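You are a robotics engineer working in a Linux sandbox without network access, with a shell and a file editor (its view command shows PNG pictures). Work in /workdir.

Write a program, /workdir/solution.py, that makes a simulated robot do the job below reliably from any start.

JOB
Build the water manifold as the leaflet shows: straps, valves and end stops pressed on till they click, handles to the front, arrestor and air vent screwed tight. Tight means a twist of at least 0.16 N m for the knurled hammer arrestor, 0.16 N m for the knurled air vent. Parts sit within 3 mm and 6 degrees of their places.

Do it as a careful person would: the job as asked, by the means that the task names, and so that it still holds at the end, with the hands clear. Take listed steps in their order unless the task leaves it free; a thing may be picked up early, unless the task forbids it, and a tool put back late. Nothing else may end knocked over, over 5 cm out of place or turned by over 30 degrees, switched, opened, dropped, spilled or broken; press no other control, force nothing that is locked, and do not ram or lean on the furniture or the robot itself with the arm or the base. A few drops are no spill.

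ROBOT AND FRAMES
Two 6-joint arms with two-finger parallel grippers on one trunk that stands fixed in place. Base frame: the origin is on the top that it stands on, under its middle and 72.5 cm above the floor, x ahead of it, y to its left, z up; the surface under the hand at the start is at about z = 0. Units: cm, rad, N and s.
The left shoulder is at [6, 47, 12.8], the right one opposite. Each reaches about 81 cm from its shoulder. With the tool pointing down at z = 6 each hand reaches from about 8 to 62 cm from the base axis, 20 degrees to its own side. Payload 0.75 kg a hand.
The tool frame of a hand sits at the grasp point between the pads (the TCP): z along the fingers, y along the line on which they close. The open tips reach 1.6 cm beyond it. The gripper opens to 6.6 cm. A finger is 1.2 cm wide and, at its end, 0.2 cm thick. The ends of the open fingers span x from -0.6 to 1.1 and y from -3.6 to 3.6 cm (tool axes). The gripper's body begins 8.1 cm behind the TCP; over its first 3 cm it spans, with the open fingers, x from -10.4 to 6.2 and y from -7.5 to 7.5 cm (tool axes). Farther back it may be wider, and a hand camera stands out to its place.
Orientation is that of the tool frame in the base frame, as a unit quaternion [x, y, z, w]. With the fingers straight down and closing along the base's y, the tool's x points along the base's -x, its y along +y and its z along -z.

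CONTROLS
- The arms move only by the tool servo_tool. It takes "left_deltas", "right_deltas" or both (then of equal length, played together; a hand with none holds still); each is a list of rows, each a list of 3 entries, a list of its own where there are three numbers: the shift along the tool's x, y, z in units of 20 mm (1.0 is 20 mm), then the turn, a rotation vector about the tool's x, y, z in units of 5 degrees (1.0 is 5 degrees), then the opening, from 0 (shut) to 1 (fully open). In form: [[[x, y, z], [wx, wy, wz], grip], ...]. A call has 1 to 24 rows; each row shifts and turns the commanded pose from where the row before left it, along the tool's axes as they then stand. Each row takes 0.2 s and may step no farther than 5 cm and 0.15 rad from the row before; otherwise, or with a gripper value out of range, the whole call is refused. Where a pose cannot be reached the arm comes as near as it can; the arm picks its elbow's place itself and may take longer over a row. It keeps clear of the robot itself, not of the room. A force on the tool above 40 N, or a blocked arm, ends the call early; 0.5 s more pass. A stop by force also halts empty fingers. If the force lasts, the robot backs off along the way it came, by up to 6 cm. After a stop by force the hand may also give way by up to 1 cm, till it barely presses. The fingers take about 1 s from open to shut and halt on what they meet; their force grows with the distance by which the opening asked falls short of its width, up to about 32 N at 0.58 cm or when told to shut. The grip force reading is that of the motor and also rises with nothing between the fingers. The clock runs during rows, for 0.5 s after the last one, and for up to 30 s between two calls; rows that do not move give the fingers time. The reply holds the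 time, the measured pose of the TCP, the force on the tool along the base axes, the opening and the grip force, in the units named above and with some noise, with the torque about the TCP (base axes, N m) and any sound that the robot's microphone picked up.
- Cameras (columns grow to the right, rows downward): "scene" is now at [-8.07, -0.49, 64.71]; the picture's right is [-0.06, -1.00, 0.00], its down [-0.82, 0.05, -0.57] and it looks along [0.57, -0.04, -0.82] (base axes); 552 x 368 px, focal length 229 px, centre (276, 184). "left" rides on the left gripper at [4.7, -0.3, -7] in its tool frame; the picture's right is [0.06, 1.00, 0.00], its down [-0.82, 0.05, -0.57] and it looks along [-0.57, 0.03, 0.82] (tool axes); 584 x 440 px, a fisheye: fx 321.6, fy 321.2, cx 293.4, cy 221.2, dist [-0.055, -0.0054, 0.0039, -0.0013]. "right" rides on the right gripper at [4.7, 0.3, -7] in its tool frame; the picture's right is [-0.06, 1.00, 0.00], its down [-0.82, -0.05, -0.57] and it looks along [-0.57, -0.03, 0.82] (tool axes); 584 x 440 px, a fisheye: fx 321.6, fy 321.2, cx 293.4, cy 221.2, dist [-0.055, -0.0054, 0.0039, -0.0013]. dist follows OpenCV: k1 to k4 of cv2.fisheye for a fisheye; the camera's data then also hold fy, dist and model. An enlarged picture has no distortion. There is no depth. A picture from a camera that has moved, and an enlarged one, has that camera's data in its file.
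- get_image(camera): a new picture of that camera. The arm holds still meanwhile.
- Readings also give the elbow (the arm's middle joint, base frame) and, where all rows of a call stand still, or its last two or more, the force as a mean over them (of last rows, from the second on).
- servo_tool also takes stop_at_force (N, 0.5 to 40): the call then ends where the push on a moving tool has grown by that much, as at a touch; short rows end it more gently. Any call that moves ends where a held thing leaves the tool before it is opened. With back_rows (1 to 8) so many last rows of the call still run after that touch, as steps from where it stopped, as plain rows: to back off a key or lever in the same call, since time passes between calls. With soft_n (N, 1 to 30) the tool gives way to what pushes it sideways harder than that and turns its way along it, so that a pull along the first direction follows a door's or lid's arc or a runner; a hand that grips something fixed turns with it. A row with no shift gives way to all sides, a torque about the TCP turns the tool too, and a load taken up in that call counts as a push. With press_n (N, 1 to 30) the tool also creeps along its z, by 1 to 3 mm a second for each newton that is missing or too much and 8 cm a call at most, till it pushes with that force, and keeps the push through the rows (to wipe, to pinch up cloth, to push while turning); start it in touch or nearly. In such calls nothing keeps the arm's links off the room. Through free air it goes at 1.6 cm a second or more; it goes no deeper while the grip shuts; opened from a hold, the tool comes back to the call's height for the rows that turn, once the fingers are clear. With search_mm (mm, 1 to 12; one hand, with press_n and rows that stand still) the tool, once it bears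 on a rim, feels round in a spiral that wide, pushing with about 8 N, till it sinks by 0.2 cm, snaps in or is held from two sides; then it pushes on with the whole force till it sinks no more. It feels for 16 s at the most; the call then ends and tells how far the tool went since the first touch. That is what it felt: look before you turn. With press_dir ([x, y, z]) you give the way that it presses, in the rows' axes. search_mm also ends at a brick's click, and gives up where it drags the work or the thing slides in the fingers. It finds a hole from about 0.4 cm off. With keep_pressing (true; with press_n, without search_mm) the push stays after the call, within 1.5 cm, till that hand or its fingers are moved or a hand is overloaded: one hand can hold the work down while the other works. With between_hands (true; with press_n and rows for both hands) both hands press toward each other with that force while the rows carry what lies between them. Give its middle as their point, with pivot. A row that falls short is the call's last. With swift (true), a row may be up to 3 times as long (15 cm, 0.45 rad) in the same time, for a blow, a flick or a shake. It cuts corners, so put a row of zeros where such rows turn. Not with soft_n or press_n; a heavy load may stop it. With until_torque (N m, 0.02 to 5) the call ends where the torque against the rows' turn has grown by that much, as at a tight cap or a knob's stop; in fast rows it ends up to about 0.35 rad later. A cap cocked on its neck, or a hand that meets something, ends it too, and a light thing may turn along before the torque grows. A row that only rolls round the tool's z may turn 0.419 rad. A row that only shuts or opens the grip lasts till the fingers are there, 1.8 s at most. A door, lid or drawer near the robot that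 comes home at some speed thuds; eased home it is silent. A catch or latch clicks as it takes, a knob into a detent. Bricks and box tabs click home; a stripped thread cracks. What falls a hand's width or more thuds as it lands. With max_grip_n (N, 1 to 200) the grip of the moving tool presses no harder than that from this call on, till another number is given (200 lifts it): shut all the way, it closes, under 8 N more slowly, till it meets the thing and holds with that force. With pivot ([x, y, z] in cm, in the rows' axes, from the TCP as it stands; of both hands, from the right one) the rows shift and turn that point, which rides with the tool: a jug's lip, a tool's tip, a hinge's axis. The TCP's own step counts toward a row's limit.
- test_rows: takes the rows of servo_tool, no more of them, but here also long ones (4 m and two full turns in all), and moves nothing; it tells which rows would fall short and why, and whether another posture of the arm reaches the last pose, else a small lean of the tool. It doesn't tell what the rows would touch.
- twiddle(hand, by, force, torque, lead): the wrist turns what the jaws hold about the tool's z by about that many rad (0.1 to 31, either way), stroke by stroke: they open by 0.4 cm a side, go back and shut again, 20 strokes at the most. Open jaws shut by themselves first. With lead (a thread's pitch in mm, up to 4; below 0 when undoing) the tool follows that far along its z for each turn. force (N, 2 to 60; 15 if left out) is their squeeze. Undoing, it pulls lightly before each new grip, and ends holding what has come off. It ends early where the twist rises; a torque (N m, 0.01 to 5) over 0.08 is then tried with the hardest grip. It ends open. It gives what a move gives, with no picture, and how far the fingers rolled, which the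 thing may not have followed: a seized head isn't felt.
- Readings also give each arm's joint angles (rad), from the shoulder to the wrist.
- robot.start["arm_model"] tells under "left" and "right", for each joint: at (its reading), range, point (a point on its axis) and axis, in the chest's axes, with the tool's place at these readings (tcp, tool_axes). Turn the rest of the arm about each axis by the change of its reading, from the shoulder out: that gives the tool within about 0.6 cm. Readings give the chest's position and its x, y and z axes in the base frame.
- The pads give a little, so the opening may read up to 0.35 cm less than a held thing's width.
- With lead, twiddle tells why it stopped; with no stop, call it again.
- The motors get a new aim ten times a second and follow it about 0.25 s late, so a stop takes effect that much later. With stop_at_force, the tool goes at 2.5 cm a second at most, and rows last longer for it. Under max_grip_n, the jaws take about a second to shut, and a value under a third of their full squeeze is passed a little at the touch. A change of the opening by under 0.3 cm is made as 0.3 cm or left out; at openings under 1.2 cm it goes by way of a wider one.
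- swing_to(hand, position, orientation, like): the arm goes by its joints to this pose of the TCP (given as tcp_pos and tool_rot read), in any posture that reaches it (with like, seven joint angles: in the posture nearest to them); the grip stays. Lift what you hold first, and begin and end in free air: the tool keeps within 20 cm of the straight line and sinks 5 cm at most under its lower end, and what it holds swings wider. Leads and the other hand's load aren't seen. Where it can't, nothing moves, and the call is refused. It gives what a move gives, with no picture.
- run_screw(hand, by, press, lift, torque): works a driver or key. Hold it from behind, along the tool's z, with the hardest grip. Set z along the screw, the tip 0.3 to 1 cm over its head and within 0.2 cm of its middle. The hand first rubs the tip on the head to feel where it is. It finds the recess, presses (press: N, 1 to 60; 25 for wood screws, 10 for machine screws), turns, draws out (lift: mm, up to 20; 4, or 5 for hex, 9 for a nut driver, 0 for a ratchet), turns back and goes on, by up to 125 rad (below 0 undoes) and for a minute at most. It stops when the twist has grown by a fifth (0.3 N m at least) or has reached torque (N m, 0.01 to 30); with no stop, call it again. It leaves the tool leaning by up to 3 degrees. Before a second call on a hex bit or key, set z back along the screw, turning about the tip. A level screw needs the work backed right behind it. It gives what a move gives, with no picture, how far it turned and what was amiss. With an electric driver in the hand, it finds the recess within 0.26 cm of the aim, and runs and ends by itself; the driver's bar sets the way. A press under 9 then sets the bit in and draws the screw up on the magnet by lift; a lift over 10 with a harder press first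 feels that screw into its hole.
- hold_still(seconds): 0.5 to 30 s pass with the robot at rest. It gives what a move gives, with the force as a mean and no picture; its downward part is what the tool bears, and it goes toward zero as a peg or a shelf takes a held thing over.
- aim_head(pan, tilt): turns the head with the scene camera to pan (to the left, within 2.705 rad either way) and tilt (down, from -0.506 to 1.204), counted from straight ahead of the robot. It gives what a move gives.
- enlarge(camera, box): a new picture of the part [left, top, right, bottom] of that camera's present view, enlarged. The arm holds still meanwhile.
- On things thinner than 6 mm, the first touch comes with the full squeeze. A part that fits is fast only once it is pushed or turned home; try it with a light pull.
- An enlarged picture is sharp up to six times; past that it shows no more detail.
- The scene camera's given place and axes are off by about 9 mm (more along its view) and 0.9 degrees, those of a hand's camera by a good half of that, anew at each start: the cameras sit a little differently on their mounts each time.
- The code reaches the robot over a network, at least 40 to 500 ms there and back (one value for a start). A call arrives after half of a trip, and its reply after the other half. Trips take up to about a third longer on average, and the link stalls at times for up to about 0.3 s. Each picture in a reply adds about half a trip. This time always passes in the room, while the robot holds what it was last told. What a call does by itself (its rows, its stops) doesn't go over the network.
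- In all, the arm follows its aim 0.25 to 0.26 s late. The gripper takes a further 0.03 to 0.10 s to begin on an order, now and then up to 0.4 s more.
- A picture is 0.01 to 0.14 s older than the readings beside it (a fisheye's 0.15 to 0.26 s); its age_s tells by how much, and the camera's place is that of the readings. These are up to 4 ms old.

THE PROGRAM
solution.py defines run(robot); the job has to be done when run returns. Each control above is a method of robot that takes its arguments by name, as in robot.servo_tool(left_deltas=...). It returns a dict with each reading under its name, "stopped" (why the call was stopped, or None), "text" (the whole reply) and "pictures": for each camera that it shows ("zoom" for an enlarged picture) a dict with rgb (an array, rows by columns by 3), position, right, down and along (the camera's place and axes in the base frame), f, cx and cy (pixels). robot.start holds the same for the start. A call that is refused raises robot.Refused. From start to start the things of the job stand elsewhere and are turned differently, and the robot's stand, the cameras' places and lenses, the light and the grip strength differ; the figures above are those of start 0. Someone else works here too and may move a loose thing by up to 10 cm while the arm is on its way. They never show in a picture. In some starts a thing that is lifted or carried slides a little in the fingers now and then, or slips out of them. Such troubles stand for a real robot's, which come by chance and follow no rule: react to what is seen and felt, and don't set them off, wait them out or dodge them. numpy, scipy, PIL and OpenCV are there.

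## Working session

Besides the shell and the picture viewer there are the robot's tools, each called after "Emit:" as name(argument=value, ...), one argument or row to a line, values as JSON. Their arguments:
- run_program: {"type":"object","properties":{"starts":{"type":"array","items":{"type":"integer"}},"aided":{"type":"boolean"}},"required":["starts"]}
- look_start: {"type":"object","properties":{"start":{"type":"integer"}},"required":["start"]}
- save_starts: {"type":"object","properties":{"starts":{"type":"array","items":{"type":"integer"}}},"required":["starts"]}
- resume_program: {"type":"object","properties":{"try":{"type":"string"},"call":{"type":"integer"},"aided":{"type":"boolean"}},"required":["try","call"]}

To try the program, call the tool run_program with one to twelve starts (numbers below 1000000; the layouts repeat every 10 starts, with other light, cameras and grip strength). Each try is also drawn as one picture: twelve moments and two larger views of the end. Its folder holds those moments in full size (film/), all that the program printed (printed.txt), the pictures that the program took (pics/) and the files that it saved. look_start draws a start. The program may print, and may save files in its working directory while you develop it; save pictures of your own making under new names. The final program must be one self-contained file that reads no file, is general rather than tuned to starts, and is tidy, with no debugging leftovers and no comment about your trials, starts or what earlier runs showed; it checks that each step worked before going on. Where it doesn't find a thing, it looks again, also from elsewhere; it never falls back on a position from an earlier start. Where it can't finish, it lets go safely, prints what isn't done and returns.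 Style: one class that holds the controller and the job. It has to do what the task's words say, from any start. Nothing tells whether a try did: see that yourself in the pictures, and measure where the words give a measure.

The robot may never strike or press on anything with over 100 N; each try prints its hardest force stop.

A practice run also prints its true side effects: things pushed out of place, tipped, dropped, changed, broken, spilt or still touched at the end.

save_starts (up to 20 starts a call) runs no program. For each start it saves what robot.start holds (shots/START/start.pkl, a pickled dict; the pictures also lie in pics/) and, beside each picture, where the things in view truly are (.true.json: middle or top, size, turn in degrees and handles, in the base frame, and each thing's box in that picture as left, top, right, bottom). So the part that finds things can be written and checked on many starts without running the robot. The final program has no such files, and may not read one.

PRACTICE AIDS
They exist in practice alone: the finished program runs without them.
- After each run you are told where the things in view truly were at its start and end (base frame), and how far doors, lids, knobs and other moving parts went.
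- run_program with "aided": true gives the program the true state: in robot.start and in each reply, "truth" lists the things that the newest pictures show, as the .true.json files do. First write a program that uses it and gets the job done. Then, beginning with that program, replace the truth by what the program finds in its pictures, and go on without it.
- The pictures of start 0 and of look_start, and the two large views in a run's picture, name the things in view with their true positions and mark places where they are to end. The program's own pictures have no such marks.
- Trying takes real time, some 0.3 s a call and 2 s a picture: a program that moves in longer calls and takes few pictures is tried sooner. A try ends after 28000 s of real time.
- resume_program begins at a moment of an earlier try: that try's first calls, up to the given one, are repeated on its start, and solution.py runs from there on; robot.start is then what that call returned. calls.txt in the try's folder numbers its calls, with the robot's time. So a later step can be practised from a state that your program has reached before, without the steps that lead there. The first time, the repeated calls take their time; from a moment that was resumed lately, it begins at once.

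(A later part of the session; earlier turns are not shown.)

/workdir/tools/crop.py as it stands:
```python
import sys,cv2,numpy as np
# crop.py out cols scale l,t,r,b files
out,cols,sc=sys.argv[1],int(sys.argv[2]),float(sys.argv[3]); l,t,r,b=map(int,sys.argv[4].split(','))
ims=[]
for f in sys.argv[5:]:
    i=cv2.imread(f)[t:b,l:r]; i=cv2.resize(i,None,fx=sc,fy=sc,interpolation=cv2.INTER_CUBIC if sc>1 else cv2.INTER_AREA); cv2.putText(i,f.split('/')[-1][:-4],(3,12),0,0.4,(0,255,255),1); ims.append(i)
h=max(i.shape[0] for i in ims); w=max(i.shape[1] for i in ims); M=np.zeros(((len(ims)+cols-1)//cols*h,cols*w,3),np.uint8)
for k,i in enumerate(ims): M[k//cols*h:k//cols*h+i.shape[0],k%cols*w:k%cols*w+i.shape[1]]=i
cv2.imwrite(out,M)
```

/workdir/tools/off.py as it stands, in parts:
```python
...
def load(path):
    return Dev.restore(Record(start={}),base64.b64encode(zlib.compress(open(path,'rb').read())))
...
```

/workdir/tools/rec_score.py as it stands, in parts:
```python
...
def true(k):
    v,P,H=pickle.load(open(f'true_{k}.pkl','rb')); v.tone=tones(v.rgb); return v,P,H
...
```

```bash
cd /workdir && for k in 121 128; do echo == $k; grep -E "FILL|SETBACK|PICK|PUT|forget|found|SURVEY|DONE|BOARD" runs/030_start$k/log.txt | cut -c1-200 | head -90; done
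```

```text
== 121
[10 10s]   found board [27.41 -5.57 3.35] up 1.0 yaw -90
[10 10s]   found blue bar [45.11 -0.07 2.36] up 1.0 yaw -89
[10 10s]   found red bar [39.89 -5.61 2.36] up 1.0 yaw -89
[10 10s]   found rack [40.86 23.27 1.48] up 1.0 yaw 94
[10 10s]   found red pipe [46.02 21.18 4.90] up 1.0 yaw 94
[10 10s]   found blue pipe [45.66 26.16 4.90] up 1.0 yaw 94
[10 10s]   found red pipe [41.03 20.82 4.90] up 1.0 yaw 94
[10 10s]   found blue pipe [35.69 25.45 4.90] up 1.0 yaw 94
[10 10s]   found blue pipe [40.68 25.81 4.90] up 1.0 yaw 94
[10 10s]   found blue pipe [36.05 20.46 4.90] up 1.0 yaw 94
[10 10s]   found leaflet [59.28 -7.86 13.05] up 1.0 yaw -97
[10 10s]   found strap [29.57 -47.29 0.69] up 1.0 yaw 21
[10 10s]   found strap [29.85 36.54 0.69] up 1.0 yaw 6
[10 10s]   found arrestor [43.76 -27.99 5.34] up 1.0 yaw 0
[10 10s]   found blue valve [15.68 27.17 1.14] up 0.0 yaw 138
[10 10s]   found blue valve [26.06 21.73 3.00] up 1.0 yaw -106
[10 10s]   found red valve [23.31 -28.56 3.00] up 1.0 yaw -67
[10 10s]   found blue valve [19.73 19.67 3.00] up 1.0 yaw -101
[10 10s]   found red valve [11.20 -25.44 3.00] up 1.0 yaw -62
[10 10s]   found blue valve [12.10 15.63 3.00] up 1.0 yaw -121
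[10 10s]   found vent [42.54 -40.45 1.80] up 0.0 yaw 73
[10 10s]   found end stop [36.39 -30.08 1.47] up 1.0 yaw 0
[10 10s]   found end stop [31.04 -29.02 1.47] up 1.0 yaw 0
[10 10s] SURVEY 33s missing [] poor 
[19 59s] FILL 1 blue bar
[19 59s] PICK blue bar [45.13 0.29 2.37] right cost 1.16 tilt 20 h (0, 0, 2.1) w 2.56 gap 1.8 hid 0  to [31.39 -5.04 2.96]
[45 99s] DONE blue bar misfit 0.04 [-0.02 -0.01 -0.01 0.04 0.08 -0.01] 317/0.72
[45 99s] FILL 2 red bar
[45 99s] PICK red bar [39.87 -5.30 2.36] right cost 0.07 tilt -0 h (0, 0, 2.1) w 2.56 gap 1.8 hid 0  to [22.96 -5.05 2.92]
[69 135s] DONE red bar misfit 0.09 [-0.04 -0.05 0.02 0.03 -0.11 -0.02] 311/0.81
[69 135s] FILL 3 strap
[69 135s] PICK strap [29.28 -47.08 0.68] right cost 0.94 tilt 10 h (0, 0, 1.5) w 2.38 gap 1.8 hid 0  to [27.11 -19.89 5.57]
[89 166s] DONE strap misfit 0.06 [-0.03 -0.03 0.00 -0.04 -0.02 0.19] 123/0.81
[89 166s] FILL 4 strap
[89 166s] PICK strap [29.62 36.79 0.68] left cost 0.96 tilt 10 h (0, 0, 1.5) w 2.38 gap 1.8 hid 0  to [27.14 9.83 5.57]
[113 204s] DONE strap misfit 0.07 [0.05 -0.01 -0.01 0.20 0.04 -0.14] 123/0.84
[113 204s] FILL 5 vent
[113 204s] BOARD shift [0.00 0.00 0.00] moved [0.00 0.00 0.00 0.00 0.00 0.00]
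[113 204s] PICK vent [42.16 -40.17 1.80] right cost 0.88 tilt 90 h (0, 0, 4.6) w 3.56 gap 1.8 hid 0  to [43.57 -35.01 1.80]
[122 224s] PUT DOWN vent
[135 243s] BOARD shift [0.00 0.00 0.00] moved [0.00 0.00 0.00 0.00 0.00 0.00]
[135 243s] PICK vent [47.12 -35.61 1.80] right cost 2.00 tilt 70 h (0, 0, 4.6) w 3.56 gap 1.8 hid 1  to [47.00 -36.00 0.00]
[142 254s] PUT DOWN vent
[157 278s] BOARD shift [0.00 0.00 0.00] moved [0.00 0.00 0.00 0.00 0.00 0.00]
[157 278s] PICK vent [46.95 -35.91 3.58] right cost 0.00 tilt -0 h (0, 0, 4.6) w 3.56 gap 1.8 hid 1  to [22.73 -15.71 5.70]
[208 375s] DONE vent misfit 0.15 [0.07 -0.00 -0.00 0.69 0.32 0.00] 107/0.66
[208 375s] FILL 6 arrestor
[208 375s] BOARD shift [0.00 0.00 0.00] moved [0.00 0.00 0.00 0.00 0.00 0.00]
[208 375s] PICK arrestor [43.34 -27.76 5.34] right cost 0.02 tilt -0 h (0, 0, 7.5) w 2.66 gap 1.8 hid 0  to [31.21 -15.74 5.63]
[259 467s] DONE arrestor misfit 0.17 [-0.04 -0.03 0.15 -0.06 0.31 0.00] 107/0.70
[259 467s] FILL 7 blue valve
[259 467s] PICK blue valve [19.44 19.90 3.00] left cost 1.52 tilt 20 h (0, 0, 5.3) w 2.68 gap 1.8 hid 0  to [31.24 -10.33 5.47]
[269 492s] PUT DOWN blue valve
[282 510s] SETBACK the blue valve did not go on
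[289 515s] SURVEY 1s missing [] poor 
[289 515s] FILL 7 blue valve
[289 515s] PICK blue valve [25.50 29.95 3.00] left cost 1.42 tilt 20 h (0, 0, 5.3) w 2.68 gap 1.8 hid 0  to [31.21 -10.31 5.47]
[314 564s] DONE blue valve misfit 0.14 [0.03 0.02 0.13 0.37 0.03 -0.22] 112/0.70
[314 564s] FILL 8 blue valve
[314 564s] PICK blue valve [25.71 22.00 3.01] left cost 0.11 tilt 20 h (0, 0, 4.4) w 2.68 gap 1.8 hid 0  to [31.29 -4.96 5.49]
[348 634s] DONE blue valve misfit 0.13 [0.01 0.02 0.04 -0.35 0.38 -1.45] 116/0.74
[348 634s] FILL 9 blue valve
[348 634s] PICK blue valve [11.70 15.85 3.00] left cost 0.95 tilt -10 h (0, 0, 4.4) w 2.68 gap 1.8 hid 0  to [31.22 0.44 5.52]
[367 666s] DONE blue valve misfit 0.08 [-0.02 -0.01 0.03 0.02 -0.10 -0.76] 98/0.67
[367 666s] FILL 10 blue valve
[367 666s] PICK blue valve [15.26 27.51 1.13] left cost 4.04 tilt -45 h (0, 0, 5.7) w 2.68 gap 1.8 hid 0  to [14.00 27.00 0.00]
[376 685s] PUT DOWN blue valve
[388 703s] PICK blue valve [14.70 27.07 3.00] left cost 0.23 tilt 20 h (0, 0, 4.4) w 2.68 gap 1.8 hid 0  to [31.24 5.87 5.54]
[412 747s] SETBACK the blue valve is not home
[419 753s] SURVEY 1s missing [] poor 
[419 753s] FILL 10 blue valve
[437 784s] SETBACK the blue valve is not home
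[444 790s] SURVEY 1s missing [] poor 
[444 790s] FILL 10 blue valve
[463 821s] SETBACK the blue valve is not home
[470 828s] SURVEY 1s missing [] poor 
[470 828s] FILL 10 blue valve
[488 858s] SETBACK the blue valve is not home
[495 864s] SURVEY 1s missing [] poor 
[495 864s] FILL 10 blue valve
[515 897s] SETBACK the blue valve is not home
[522 903s] SURVEY 1s missing [] poor 
[522 903s] FILL 10 blue valve
[546 939s] SETBACK the blue valve is not home
[553 946s]   forget blue valve [30.70 6.11 8.67] 46/0.24
[553 946s]   found blue valve [35.03 7.34 3.00] up 1.0 yaw -103
[553 946s] SURVEY 3s missing [] poor board:218/0.35 strap:42/0.39 strap:47/0.34 arrestor:47/0.20 blue_valve:54/0.16 blue_valve:44/0.25 blue_valve:57/0.17 vent:54/0.27
[553 946s] FILL 10 blue valve
[553 946s] PICK blue valve [35.04 7.34 3.00] left cost 0.56 tilt -0 h (0, 0, 4.4) w 2.68 gap 1.8 hid 0  to [31.42 5.96 5.57]
[555 954s]   forget blue valve [35.04 7.34 3.00] 26/0.75
== 128
[10 9s]   found board [25.61 -5.12 3.35] up 1.0 yaw -90
[10 9s]   found blue bar [45.36 -4.77 2.36] up 1.0 yaw -88
[10 9s]   found red bar [39.41 -6.44 2.36] up 1.0 yaw -87
[10 9s]   found rack [38.55 22.94 1.48] up 1.0 yaw 91
[10 9s]   found blue pipe [33.51 25.41 4.90] up 1.0 yaw 91
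[10 9s]   found blue pipe [43.51 25.54 4.90] up 1.0 yaw 91
[10 9s]   found blue pipe [38.51 25.48 4.90] up 1.0 yaw 91
[10 9s]   found red pipe [43.58 20.55 4.90] up 1.0 yaw 91
[10 9s]   found blue pipe [33.58 20.41 4.90] up 1.0 yaw 91
[10 9s]   found red pipe [38.58 20.48 4.90] up 1.0 yaw 91
[10 9s]   found leaflet [60.57 -4.07 13.05] up 1.0 yaw -82
[10 9s]   found strap [39.28 32.48 0.69] up 1.0 yaw 170
[10 9s]   found strap [37.77 -41.85 0.69] up 1.0 yaw 31
[10 9s]   found arrestor [38.13 -27.30 5.34] up 1.0 yaw 0
[10 9s]   found blue valve [27.36 25.80 3.00] up 1.0 yaw -104
[10 9s]   found blue valve [9.04 7.45 1.14] up 0.0 yaw 91
[10 9s]   found red valve [17.09 -31.55 3.00] up 1.0 yaw -74
[10 9s]   found blue valve [24.27 17.62 3.00] up 1.0 yaw -103
[10 9s]   found end stop [27.20 -38.55 1.47] up 1.0 yaw 0
[10 9s]   found red valve [11.46 -17.09 3.00] up 1.0 yaw -105
[10 9s]   found blue valve [17.86 24.91 3.00] up 1.0 yaw -55
[10 9s]   found end stop [22.72 -27.67 1.47] up 1.0 yaw 0
[10 9s]   found vent [47.91 -30.05 3.58] up 1.0 yaw 0
[10 9s] SURVEY 32s missing [] poor 
[19 58s] FILL 1 blue bar
[19 58s] PICK blue bar [46.17 -4.85 2.37] right cost 0.25 tilt 10 h (0, 0, 2.1) w 2.56 gap 1.8 hid 0  to [31.18 -4.98 2.97]
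[40 90s] DONE blue bar misfit 0.05 [-0.03 -0.03 -0.01 0.01 0.01 -0.01] 300/0.76
[40 90s] FILL 2 red bar
[40 90s] PICK red bar [40.18 -6.45 2.35] right cost 0.07 tilt -0 h (0, 0, 2.1) w 2.56 gap 1.8 hid 0  to [22.80 -4.96 2.93]
[63 123s] DONE red bar misfit 0.06 [0.06 0.01 0.01 0.02 -0.01 0.04] 313/0.80
[63 123s] FILL 3 strap
[63 123s] PICK strap [37.54 -41.88 0.68] right cost 0.94 tilt 10 h (0, 0, 1.5) w 2.38 gap 1.8 hid 0  to [27.01 -19.79 5.57]
[83 154s] DONE strap misfit 0.06 [-0.04 -0.03 -0.02 0.13 -0.05 0.06] 74/0.85
[83 154s] FILL 4 strap
[83 154s] PICK strap [39.71 32.47 0.68] left cost 1.01 tilt -0 h (0, 0, 1.5) w 2.38 gap 1.8 hid 0  to [26.94 9.93 5.57]
[103 187s] DONE strap misfit 0.08 [0.05 -0.01 0.04 0.21 0.06 0.06] 119/0.86
[103 187s] FILL 5 vent
[103 187s] BOARD shift [0.00 0.00 0.00] moved [0.00 0.00 0.00 0.00 0.00 0.00]
[103 187s] PICK vent [47.74 -30.24 3.58] right cost 0.01 tilt -0 h (0, 0, 4.6) w 3.56 gap 1.8 hid 0  to [22.82 -15.80 5.69]
[154 280s] DONE vent misfit 0.14 [-0.04 -0.04 -0.02 0.71 0.20 -0.00] 100/0.63
[154 280s] FILL 6 arrestor
[154 280s] BOARD shift [0.00 0.00 0.00] moved [0.00 0.00 0.00 0.00 0.00 0.00]
[154 280s] PICK arrestor [38.05 -27.38 5.34] right cost 0.02 tilt -0 h (0, 0, 7.5) w 2.66 gap 1.8 hid 0  to [31.24 -15.54 5.67]
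[202 363s] DONE arrestor misfit 0.28 [0.00 -0.06 0.19 0.39 0.58 0.01] 100/0.62
[202 363s] FILL 7 blue valve
[202 363s] PICK blue valve [27.97 25.83 3.00] left cost 1.52 tilt 30 h (0, 0, 5.3) w 2.68 gap 1.8 hid 0  to [31.28 -10.28 5.48]
[225 410s] DONE blue valve misfit 0.24 [0.08 0.00 0.03 -0.50 1.08 0.47] 115/0.73
[225 410s] FILL 8 blue valve
[225 410s] PICK blue valve [24.81 17.63 3.00] left cost 0.13 tilt 20 h (0, 0, 4.4) w 2.68 gap 1.8 hid 0  to [31.26 -4.90 5.48]
[245 444s] DONE blue valve misfit 0.16 [0.06 0.02 0.13 0.14 0.23 0.04] 117/0.72
[245 444s] FILL 9 blue valve
[245 444s] PICK blue valve [18.48 25.05 3.00] left cost 0.25 tilt 10 h (0, 0, 4.4) w 2.68 gap 1.8 hid 0  to [31.26 0.48 5.52]
[265 477s] DONE blue valve misfit 0.22 [0.05 0.01 0.20 0.19 0.25 0.41] 130/0.69
[265 477s] FILL 10 blue valve
[265 477s] PICK blue valve [9.44 7.63 1.14] left cost 4.66 tilt 70 h (0, 0, 5.7) w 2.68 gap 1.8 hid 1  to [14.00 18.00 0.00]
[272 492s] PUT DOWN blue valve
[284 511s] PICK blue valve [13.37 18.31 3.00] left cost 0.59 tilt -10 h (0, 0, 4.4) w 2.68 gap 1.8 hid 0  to [31.35 5.87 5.54]
[308 552s] SETBACK the blue valve is not home
[315 558s] SURVEY 1s missing [] poor 
[315 558s] FILL 10 blue valve
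[330 584s] SETBACK the blue valve is not home
[337 590s] SURVEY 1s missing [] poor 
[337 590s] FILL 10 blue valve
[358 622s] SETBACK the blue valve is not home
[365 628s] SURVEY 2s missing [] poor 
[365 628s] FILL 10 blue valve
[382 656s] SETBACK the blue valve is not home
[389 662s] SURVEY 1s missing [] poor 
[389 662s] FILL 10 blue valve
[407 691s] SETBACK the blue valve is not home
[414 697s] SURVEY 1s missing [] poor 
[414 697s] FILL 10 blue valve
[430 724s] SETBACK the blue valve is not home
[437 730s] SURVEY 1s missing [] poor 
[437 730s] FILL 10 blue valve
[457 761s] SETBACK the blue valve is not home
[464 767s] SURVEY 1s missing [] poor 
[464 767s] FILL 10 blue valve
[483 797s] SETBACK the blue valve is not home
```

```bash
cd /workdir && awk '/\[265 477s\] FILL/,/\[337 590s\]/' runs/030_start128/log.txt | cut -c1-260; ls runs/030_start128 | grep ov_02[6-9]; ls runs/030_start128 | grep ov_030
```

```text
[265 477s] FILL 10 blue valve
[265 477s] PICK blue valve [9.44 7.63 1.14] left cost 4.66 tilt 70 h (0, 0, 5.7) w 2.68 gap 1.8 hid 1  to [14.00 18.00 0.00]
[267 485s]   look blue_valve 155/0.61  | poor 
[269 487s]   look blue_valve 201/0.48  | poor blue_valve:201/0.48
[269 487s]   settled 0 [-0.09 0.00 -0.01 -0.07 -0.13 0.04]
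[272 492s]   look  load 201/0.50  | poor 
[272 492s]   in hand [0.06 -0.02 -0.10 0.18 -0.34 0.32] w 2.55 grip 32.5
[272 492s] PUT DOWN blue valve
[275 500s]   look  load 173/0.42  | poor blue_valve:173/0.42
[277 502s]   look  load 176/0.39  | poor blue_valve:176/0.39
[278 504s]   settled 1 [-0.02 -0.08 -0.05 0.05 -0.02 -0.02]
[280 507s]   press 3  went [-0.01 0.02 -0.39 -0.07 0.41 0.17] over -5.47 F [-0.4, 1.8, 5.1] w 2.55
[284 511s]   look blue_valve 123/0.66  | poor 
[284 511s] PICK blue valve [13.37 18.31 3.00] left cost 0.59 tilt -10 h (0, 0, 4.4) w 2.68 gap 1.8 hid 0  to [31.35 5.87 5.54]
[287 519s]   look blue_valve 78/0.63  | poor 
[289 522s]   look blue_valve 197/0.62  | poor 
[289 522s]   settled 0 [0.05 -0.01 -0.02 0.20 0.47 0.36]
[292 526s]   look  load 193/0.63  | poor 
[292 526s]   in hand [0.02 -0.05 -0.22 -1.50 -0.31 0.23] w 2.62 grip 32.9
[294 529s]   look board 575/0.75 load 191/0.62  | poor 
[296 533s]   look board 425/0.74 load 193/0.60  | poor 
[297 536s]   settled 1 [0.03 -0.01 -0.10 0.14 0.01 0.00]
[299 539s]   press 10  went [0.01 -0.05 -1.97 -1.13 -0.77 -0.02] over 0.17 F [2.0, -2.1, 9.8] w 2.62
[300 541s]   press 26  went [0.00 -0.02 -0.19 -1.38 -0.79 0.09] over  F [-2.0, 5.0, 23.8] w 2.61
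[301 542s]   press 26  went [0.01 -0.02 -0.02 -0.16 0.01 -0.03] over  F [-2.4, 6.6, 25.9] w 2.61
[302 544s]   press 30  went [0.01 -0.00 -0.02 -0.28 -0.10 0.07] over  F [-2.5, 6.2, 29.8] w 2.62
[303 546s]   press 30  went [0.04 0.03 -0.49 -0.11 -0.15 0.08] over  F [-3.9, 6.8, 31.1] w 2.62
[304 548s]   press 30  went [0.01 0.00 -0.01 -0.06 -0.04 -0.09] over  F [-3.6, 6.4, 29.4] w 2.62
[308 552s]   look board 650/0.73  | poor 
[308 552s] SETBACK the blue valve is not home
[315 558s] SURVEY 1s missing [] poor 
[315 558s] FILL 10 blue valve
[317 564s]   look board 484/0.75  | poor 
[319 567s]   look board 442/0.72  | poor 
[319 567s]   settled 0 [0.01 0.11 -0.02 0.20 -0.03 0.22]
[321 571s]   settled 1 [-0.04 -0.01 -0.05 0.43 -0.13 -0.37]
[322 573s]   press 26  went [0.17 -0.16 -0.20 -2.72 -1.56 -0.23] over  F [-6.2, 8.0, 20.4] w 2.6
[323 575s]   press 26  went [0.16 -0.12 -0.21 -0.69 -0.57 -0.13] over  F [-6.1, 9.4, 24.2] w 2.58
[324 576s]   press 30  went [0.18 -0.05 -0.24 -0.60 -0.41 0.19] over  F [-9.3, 12.6, 33.2] w 2.58
[325 578s]   press 30  went [0.00 0.00 0.00 0.00 0.00 0.00] over  F [-7.3, 11.4, 30.6] w 2.58
[326 580s]   press 30  went [0.00 -0.00 -0.00 -0.05 -0.02 -0.01] over  F [-7.7, 12.1, 32.1] w 2.58
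[330 584s]   look board 483/0.75  | poor 
[330 584s] SETBACK the blue valve is not home
[337 590s] SURVEY 1s missing [] poor 
ov_0265_left.jpg
ov_0267_left.jpg
ov_0269_left.jpg
ov_0272_left.jpg
ov_0275_left.jpg
ov_0277_left.jpg
ov_0284_left.jpg
ov_0287_left.jpg
ov_0289_left.jpg
ov_0292_left.jpg
ov_0294_left.jpg
ov_0296_left.jpg
ov_0308_left.jpg
```

```bash
cd /workdir && R=runs/030_start128; python3 tools/mont.py /tmp/m.png 3 0.8 $R/ov_0267_left.jpg $R/ov_0269_left.jpg $R/ov_0277_left.jpg $R/ov_0284_left.jpg $R/ov_0289_left.jpg $R/ov_0308_left.jpg; cat tools/mont.py
```

```text
import sys,cv2,numpy as np
# usage: mont.py out cols scale files...
out=sys.argv[1]; cols=int(sys.argv[2]); sc=float(sys.argv[3]); fs=sys.argv[4:]
ims=[cv2.imread(f) for f in fs]
ims=[cv2.resize(i,None,fx=sc,fy=sc,interpolation=cv2.INTER_CUBIC if sc>1 else cv2.INTER_AREA) for i in ims]
h=max(i.shape[0] for i in ims); w=max(i.shape[1] for i in ims)
rows=(len(ims)+cols-1)//cols
M=np.zeros((rows*h,cols*w,3),np.uint8)
for k,(i,f) in enumerate(zip(ims,fs)):
    i=i.copy(); cv2.putText(i,f.split('/')[-1][:-4],(3,12),0,0.4,(0,255,255),1)
    M[k//cols*h:k//cols*h+i.shape[0],k%cols*w:k%cols*w+i.shape[1]]=i
cv2.imwrite(out,M)
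```

View /tmp/m.png

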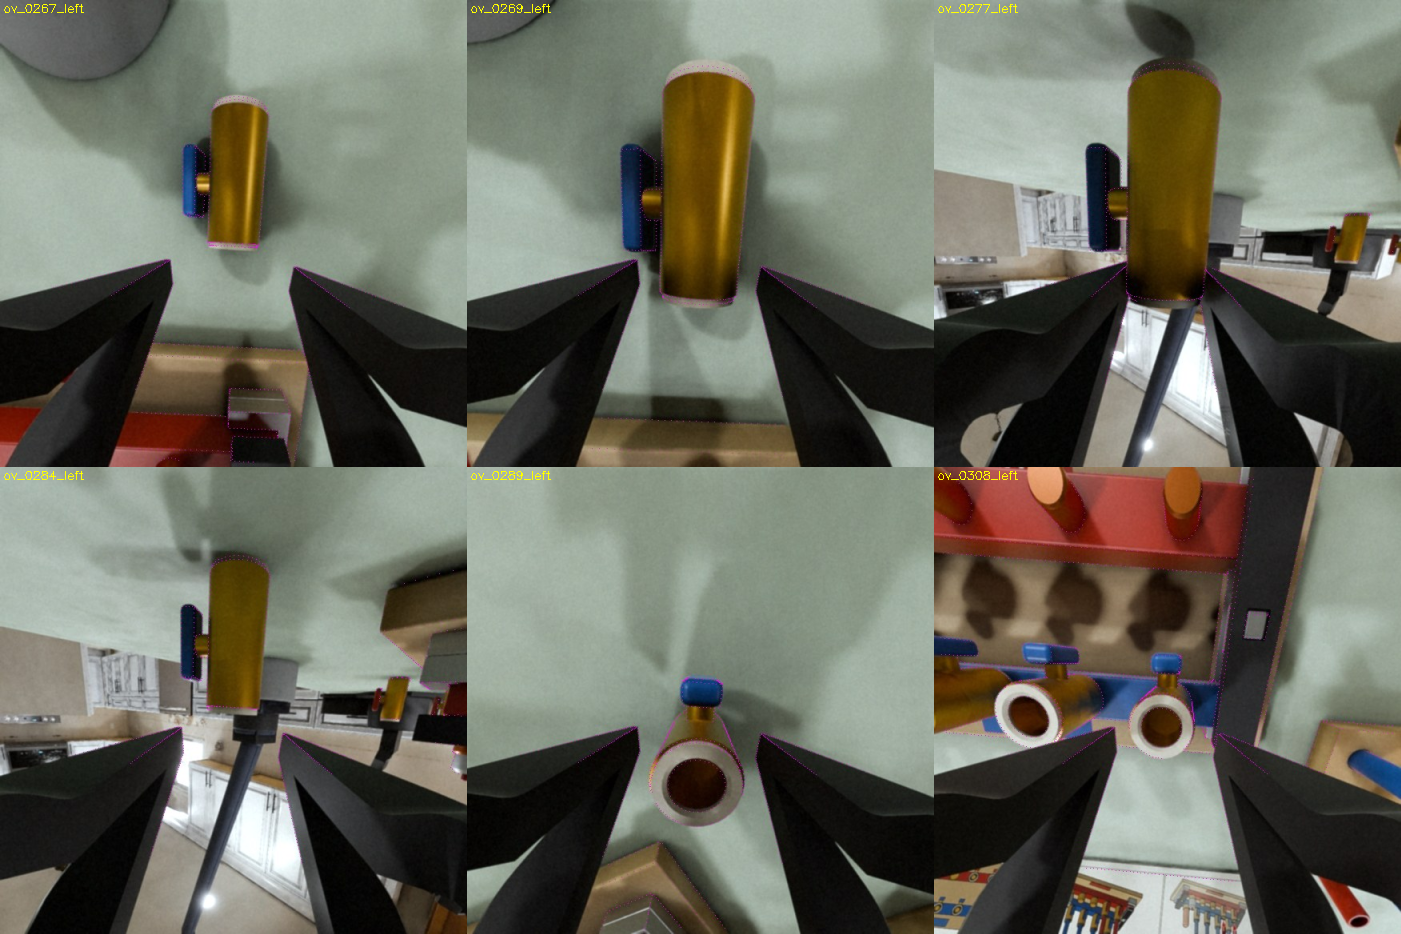

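```bash
cd /workdir && ls runs/030_start128/pics | tail -5; ls runs/030_start128/pics | wc -l; ls shots; python3 - <<'E'
import json,glob
for s in (1,2,3,4,6,8,9,11,12,13,14,16,18,19):
    for f in glob.glob(f'shots/{s}/pics/*scene.true.json'):
        d=json.load(open(f))
        L=d if isinstance(d,list) else d.get('things',d)
        for t in L:
            if 'valve' in t['name'] and t['middle'][2]<2: print(s,t)
E
```

```text
510_zoom.png
512_zoom.json
512_zoom.png
527_zoom.json
527_zoom.png
284
0
1
2
3
4
5
6
7
8
9
  File "<stdin>", line 7, in <module>
KeyError: 'middle'
```

```bash
cd /workdir && ls shots/1 shots/1/pics; python3 - <<'E'
import json,glob
for s in range(10):
    for f in glob.glob(f'shots/{s}/pics/*scene.true.json'):
        d=json.load(open(f))
        L=d if isinstance(d,list) else d.get('things',d)
        for t in L:
            if 'blue shut' in t['name']: print(s,t)
E
ls runs/030_start128/pics | grep -E "^2[6-9]|^30"
```

```text
shots/1:
pics
start.pkl

shots/1/pics:
000_left.json
000_left.png
000_left.true.json
000_right.json
000_right.png
000_right.true.json
000_scene.json
000_scene.png
000_scene.true.json
0 {'name': 'blue shut-off valve', 'centre': [19.9, 21.1, 3.1], 'size': [2.7, 4.0, 6.2], 'yaw': -82.0, 'tilt': 0, 'foot_top_z': [0.0, 6.2], 'box': [190, 222, 205, 242]}
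0 {'name': 'blue shut-off valve', 'centre': [25.6, 27.8, 3.1], 'size': [2.7, 4.0, 6.2], 'yaw': -75.0, 'tilt': 0, 'foot_top_z': [0.0, 6.2], 'box': [170, 206, 186, 225]}
0 {'name': 'blue shut-off valve', 'centre': [16.6, 26.7, 3.1], 'size': [2.7, 4.0, 6.2], 'yaw': -68.0, 'tilt': 0, 'foot_top_z': [0.0, 6.2], 'box': [167, 234, 184, 254]}
0 {'name': 'blue shut-off valve', 'centre': [32.9, 25.1, 3.1], 'size': [2.7, 4.0, 6.2], 'yaw': -98.0, 'tilt': 0, 'foot_top_z': [0.0, 6.2], 'box': [185, 185, 199, 203]}
1 {'name': 'blue shut-off valve', 'centre': [19.3, 19.9, 3.1], 'size': [2.7, 4.0, 6.2], 'yaw': -101.0, 'tilt': 0, 'foot_top_z': [0.0, 6.2], 'box': [182, 199, 199, 220]}
1 {'name': 'blue shut-off valve', 'centre': [11.7, 15.8, 3.1], 'size': [2.7, 4.0, 6.2], 'yaw': -120.0, 'tilt': 0, 'foot_top_z': [0.0, 6.2], 'box': [196, 227, 213, 248]}
1 {'name': 'blue shut-off valve', 'centre': [15.3, 27.4, 1.2], 'size': [2.7, 4.0, 6.2], 'yaw': -42.0, 'tilt': 90, 'foot_top_z': [-0.7, 3.0], 'box': [146, 221, 172, 244]}
1 {'name': 'blue shut-off valve', 'centre': [25.6, 21.9, 3.1], 'size': [2.7, 4.0, 6.2], 'yaw': -106.0, 'tilt': 0, 'foot_top_z': [0.0, 6.2], 'box': [177, 178, 193, 199]}
2 {'name': 'blue shut-off valve', 'centre': [18.4, 18.1, 3.1], 'size': [2.7, 4.0, 6.2], 'yaw': -112.0, 'tilt': 0, 'foot_top_z': [0.0, 6.2], 'box': [189, 202, 204, 221]}
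2 {'name': 'blue shut-off valve', 'centre': [10.6, 18.6, 1.2], 'size': [2.7, 4.0, 6.2], 'yaw': -75.0, 'tilt': 90, 'foot_top_z': [-0.7, 3.0], 'box': [186, 229, 204, 254]}
2 {'name': 'blue shut-off valve', 'centre': [31.4, 26.3, 3.1], 'size': [2.7, 4.0, 6.2], 'yaw': -52.0, 'tilt': 0, 'foot_top_z': [0.0, 6.2], 'box': [160, 169, 176, 186]}
2 {'name': 'blue shut-off valve', 'centre': [31.2, 20.3, 3.1], 'size': [2.7, 4.0, 6.2], 'yaw': -70.0, 'tilt': 0, 'foot_top_z': [0.0, 6.2], 'box': [181, 166, 195, 184]}
3 {'name': 'blue shut-off valve', 'centre': [14.1, 6.1, 3.1], 'size': [2.7, 4.0, 6.2], 'yaw': -90.0, 'tilt': 0, 'foot_top_z': [0.0, 6.2], 'box': [241, 211, 253, 231]}
3 {'name': 'blue shut-off valve', 'centre': [11.3, 19.2, 1.2], 'size': [2.7, 4.0, 6.2], 'yaw': -27.0, 'tilt': 90, 'foot_top_z': [-0.7, 3.0], 'box': [185, 229, 210, 249]}
3 {'name': 'blue shut-off valve', 'centre': [20.6, 26.5, 3.1], 'size': [2.7, 4.0, 6.2], 'yaw': -66.0, 'tilt': 0, 'foot_top_z': [0.0, 6.2], 'box': [165, 195, 182, 214]}
3 {'name': 'blue shut-off valve', 'centre': [33.0, 20.0, 3.1], 'size': [2.7, 4.0, 6.2], 'yaw': -114.0, 'tilt': 0, 'foot_top_z': [0.0, 6.2], 'box': [195, 156, 209, 175]}
4 {'name': 'blue shut-off valve', 'centre': [10.8, 14.7, 3.1], 'size': [2.7, 4.0, 6.2], 'yaw': -118.0, 'tilt': 0, 'foot_top_z': [0.0, 6.2], 'box': [200, 232, 217, 252]}
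4 {'name': 'blue shut-off valve', 'centre': [14.2, 22.3, 1.2], 'size': [2.7, 4.0, 6.2], 'yaw': -17.0, 'tilt': 90, 'foot_top_z': [-0.7, 3.0], 'box': [164, 228, 192, 245]}
4 {'name': 'blue shut-off valve', 'centre': [7.2, 31.1, 3.1], 'size': [2.7, 4.0, 6.2], 'yaw': -79.0, 'tilt': 0, 'foot_top_z': [0.0, 6.2], 'box': [126, 256, 149, 277]}
4 {'name': 'blue shut-off valve', 'centre': [23.2, 22.2, 3.1], 'size': [2.7, 4.0, 6.2], 'yaw': -116.0, 'tilt': 0, 'foot_top_z': [0.0, 6.2], 'box': [172, 190, 189, 210]}
5 {'name': 'blue shut-off valve', 'centre': [15.3, 15.9, 3.1], 'size': [2.7, 4.0, 6.2], 'yaw': -71.0, 'tilt': 0, 'foot_top_z': [0.0, 6.2], 'box': [236, 232, 248, 253]}
5 {'name': 'blue shut-off valve', 'centre': [12.6, 29.6, 3.1], 'size': [2.7, 4.0, 6.2], 'yaw': -100.0, 'tilt': 0, 'foot_top_z': [0.0, 6.2], 'box': [183, 232, 200, 253]}
5 {'name': 'blue shut-off valve', 'centre': [19.5, 27.1, 3.1], 'size': [2.7, 4.0, 6.2], 'yaw': -79.0, 'tilt': 0, 'foot_top_z': [0.0, 6.2], 'box': [202, 211, 216, 232]}
5 {'name': 'blue shut-off valve', 'centre': [22.6, 22.0, 3.1], 'size': [2.7, 4.0, 6.2], 'yaw': -86.0, 'tilt': 0, 'foot_top_z': [0.0, 6.2], 'box': [223, 205, 236, 225]}
6 {'name': 'blue shut-off valve', 'centre': [20.9, 18.1, 1.2], 'size': [2.7, 4.0, 6.2], 'yaw': -57.0, 'tilt': 90, 'foot_top_z': [-0.7, 3.0], 'box': [175, 190, 197, 212]}
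6 {'name': 'blue shut-off valve', 'centre': [13.1, 14.6, 3.1], 'size': [2.7, 4.0, 6.2], 'yaw': -69.0, 'tilt': 0, 'foot_top_z': [0.0, 6.2], 'box': [189, 211, 206, 231]}
6 {'name': 'blue shut-off valve', 'centre': [7.6, 23.1, 3.1], 'size': [2.7, 4.0, 6.2], 'yaw': -58.0, 'tilt': 0, 'foot_top_z': [0.0, 6.2], 'box': [151, 239, 172, 258]}
6 {'name': 'blue shut-off valve', 'centre': [30.2, 17.3, 3.1], 'size': [2.7, 4.0, 6.2], 'yaw': -97.0, 'tilt': 0, 'foot_top_z': [0.0, 6.2], 'box': [180, 155, 196, 175]}
7 {'name': 'blue shut-off valve', 'centre': [7.2, 18.7, 3.1], 'size': [2.7, 4.0, 6.2], 'yaw': -81.0, 'tilt': 0, 'foot_top_z': [0.0, 6.2], 'box': [183, 232, 201, 250]}
7 {'name': 'blue shut-off valve', 'centre': [13.5, 26.0, 3.1], 'size': [2.7, 4.0, 6.2], 'yaw': -122.0, 'tilt': 0, 'foot_top_z': [0.0, 6.2], 'box': [156, 214, 176, 233]}
7 {'name': 'blue shut-off valve', 'centre': [2.3, 26.4, 3.1], 'size': [2.7, 4.0, 6.2], 'yaw': -86.0, 'tilt': 0, 'foot_top_z': [0.0, 6.2], 'box': [152, 258, 173, 276]}
7 {'name': 'blue shut-off valve', 'centre': [17.8, 16.8, 3.1], 'size': [2.7, 4.0, 6.2], 'yaw': -91.0, 'tilt': 0, 'foot_top_z': [0.0, 6.2], 'box': [190, 192, 206, 211]}
8 {'name': 'blue shut-off valve', 'centre': [9.4, 7.5, 1.2], 'size': [2.7, 4.0, 6.2], 'yaw': -90.0, 'tilt': 90, 'foot_top_z': [-0.7, 3.0], 'box': [243, 190, 260, 216]}
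8 {'name': 'blue shut-off valve', 'centre': [18.3, 25.0, 3.1], 'size': [2.7, 4.0, 6.2], 'yaw': -56.0, 'tilt': 0, 'foot_top_z': [0.0, 6.2], 'box': [179, 157, 196, 177]}
8 {'name': 'blue shut-off valve', 'centre': [27.8, 25.8, 3.1], 'size': [2.7, 4.0, 6.2], 'yaw': -106.0, 'tilt': 0, 'foot_top_z': [0.0, 6.2], 'box': [184, 126, 200, 147]}
8 {'name': 'blue shut-off valve', 'centre': [24.6, 17.6, 3.1], 'size': [2.7, 4.0, 6.2], 'yaw': -104.0, 'tilt': 0, 'foot_top_z': [0.0, 6.2], 'box': [212, 137, 226, 157]}
9 {'name': 'blue shut-off valve', 'centre': [8.4, 19.7, 3.1], 'size': [2.7, 4.0, 6.2], 'yaw': -90.0, 'tilt': 0, 'foot_top_z': [0.0, 6.2], 'box': [194, 203, 210, 223]}
9 {'name': 'blue shut-off valve', 'centre': [-0.7, 12.9, 3.1], 'size': [2.7, 4.0, 6.2], 'yaw': -108.0, 'tilt': 0, 'foot_top_z': [0.0, 6.2], 'box': [218, 240, 234, 260]}
9 {'name': 'blue shut-off valve', 'centre': [7.7, 31.1, 1.2], 'size': [2.7, 4.0, 6.2], 'yaw': -132.0, 'tilt': 90, 'foot_top_z': [-0.7, 3.0], 'box': [146, 205, 172, 229]}
9 {'name': 'blue shut-off valve', 'centre': [16.3, 18.8, 3.1], 'size': [2.7, 4.0, 6.2], 'yaw': -84.0, 'tilt': 0, 'foot_top_z': [0.0, 6.2], 'box': [201, 175, 216, 195]}
261_zoom.json
261_zoom.png
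263_zoom.json
263_zoom.png
267_zoom.json
267_zoom.png
269_zoom.json
269_zoom.png
271_zoom.json
271_zoom.png
281_zoom.json
281_zoom.png
283_zoom.json
283_zoom.png
285_zoom.json
285_zoom.png
289_zoom.json
289_zoom.png
291_zoom.json
291_zoom.png
293_zoom.json
293_zoom.png
302_zoom.json
302_zoom.png
304_zoom.json
304_zoom.png
306_zoom.json
306_zoom.png
309_zoom.json
309_zoom.png
```

```bash
cd /workdir && R=runs/030_start128/pics; python3 tools/crop.py /tmp/m.png 3 2.4 170,40,400,420 $R/263_zoom.png $R/267_zoom.png $R/269_zoom.png; python3 tools/crop.py /tmp/m2.png 3 2.4 170,40,400,420 $R/261_zoom.png $R/271_zoom.png $R/281_zoom.png
```

```text
(no output)
```

View /tmp/m.png

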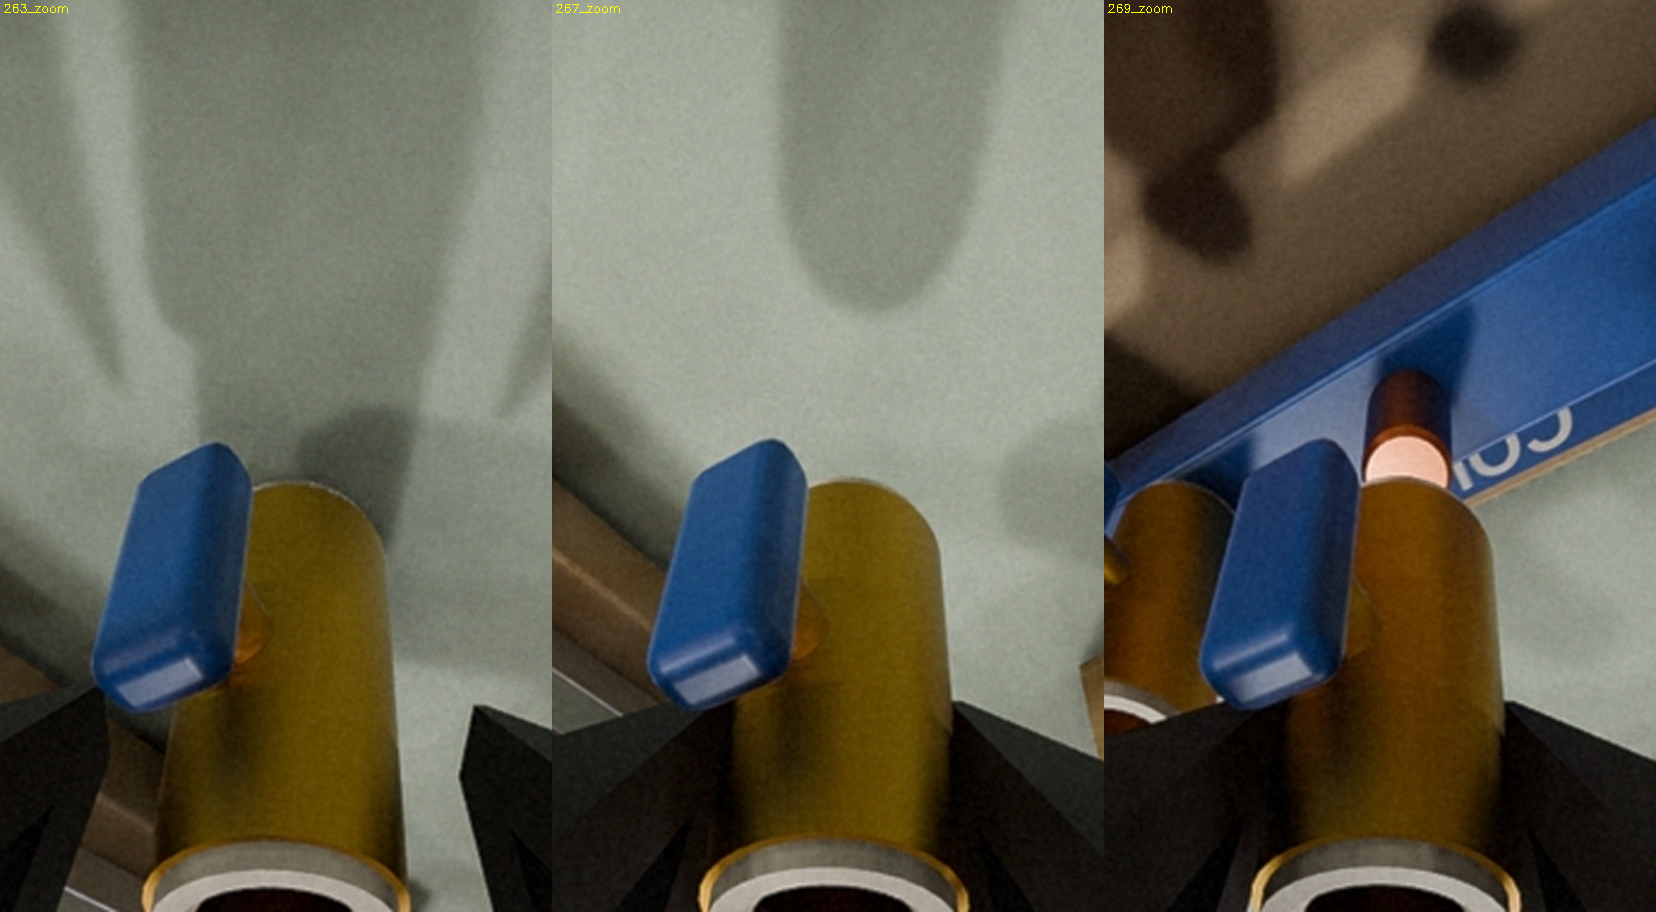

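```bash
cd /workdir && R=runs/030_start128/pics; python3 tools/crop.py /tmp/m.png 3 2.4 170,40,400,420 $R/283_zoom.png $R/285_zoom.png $R/293_zoom.png
```

```text
(no output)
```

View /tmp/m.png

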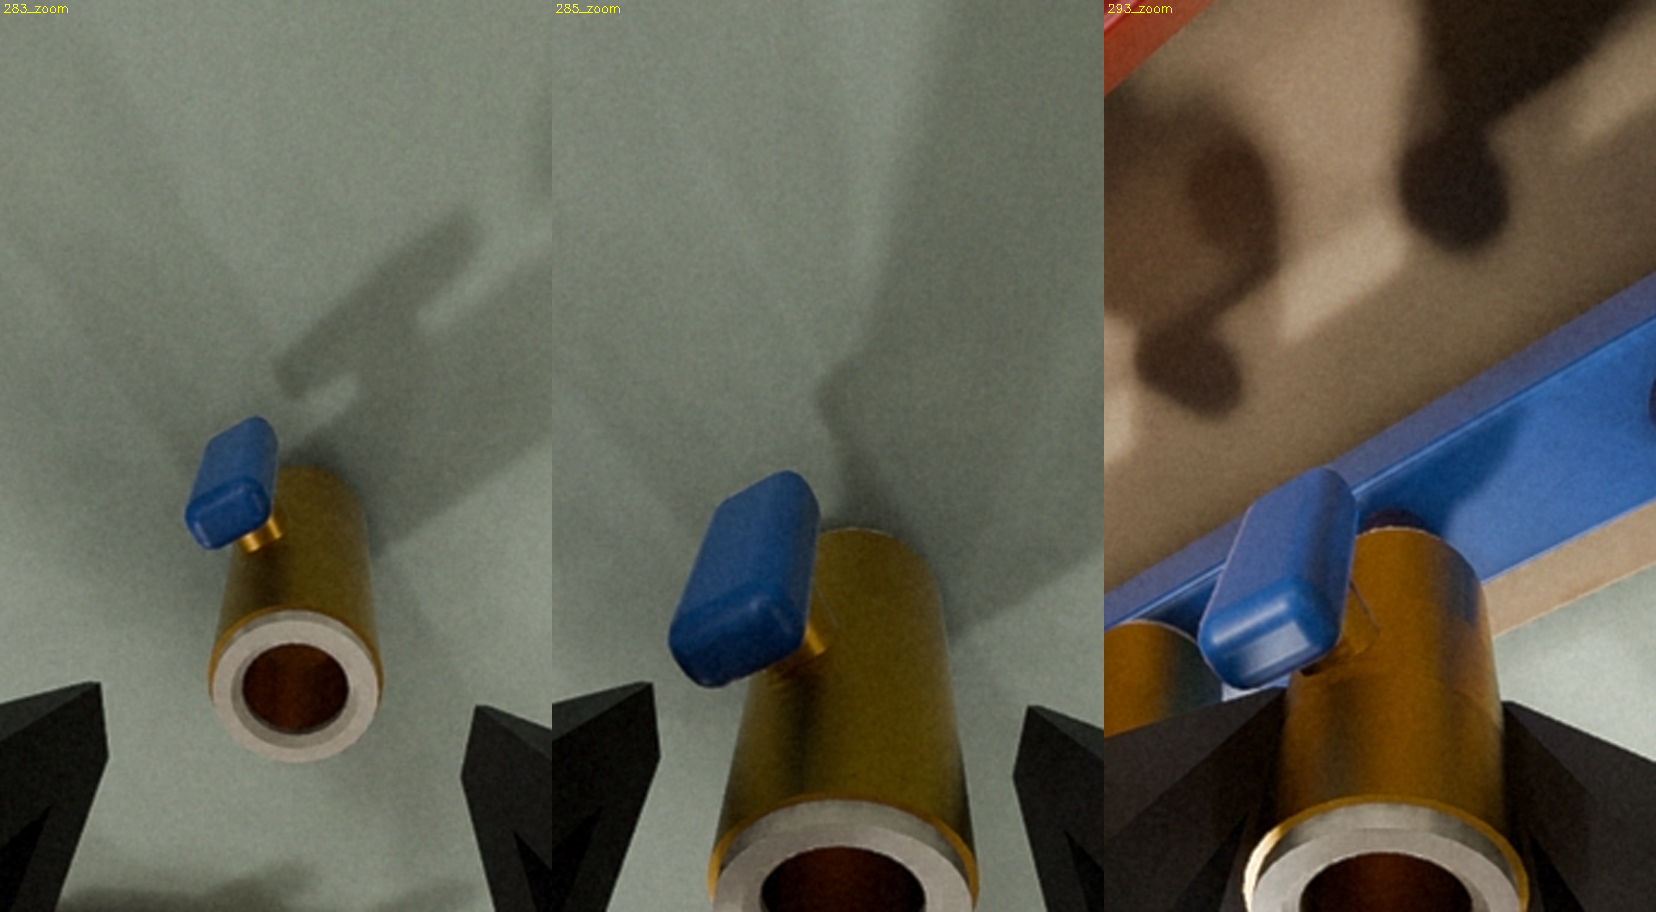

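```bash
cd /workdir && grep -n "enlarge" runs/030_start128/calls.txt | awk 'NR>=68 && NR<=100' | cut -c1-150
```

```text
255:255 461.7 s enlarge
257:257 465.4 s enlarge
265:265 477.2 s enlarge
267:267 484.9 s enlarge
269:269 487.5 s enlarge
272:272 491.7 s enlarge
275:275 499.9 s enlarge
277:277 502.2 s enlarge
284:284 510.8 s enlarge
287:287 519.0 s enlarge
289:289 521.6 s enlarge
292:292 525.6 s enlarge
294:294 529.5 s enlarge
296:296 533.1 s enlarge
308:308 552.0 s enlarge
312:312 558.3 s enlarge
313:313 558.4 s enlarge
314:314 558.5 s enlarge
315:315 558.5 s enlarge
317:317 564.3 s enlarge
319:319 567.3 s enlarge
330:330 584.3 s enlarge
334:334 590.3 s enlarge
335:335 590.4 s enlarge
336:336 590.5 s enlarge
337:337 590.6 s enlarge
339:339 596.3 s enlarge
341:341 599.4 s enlarge
358:358 621.7 s enlarge
362:362 628.0 s enlarge
363:363 628.1 s enlarge
364:364 628.2 s enlarge
365:365 628.3 s enlarge
```

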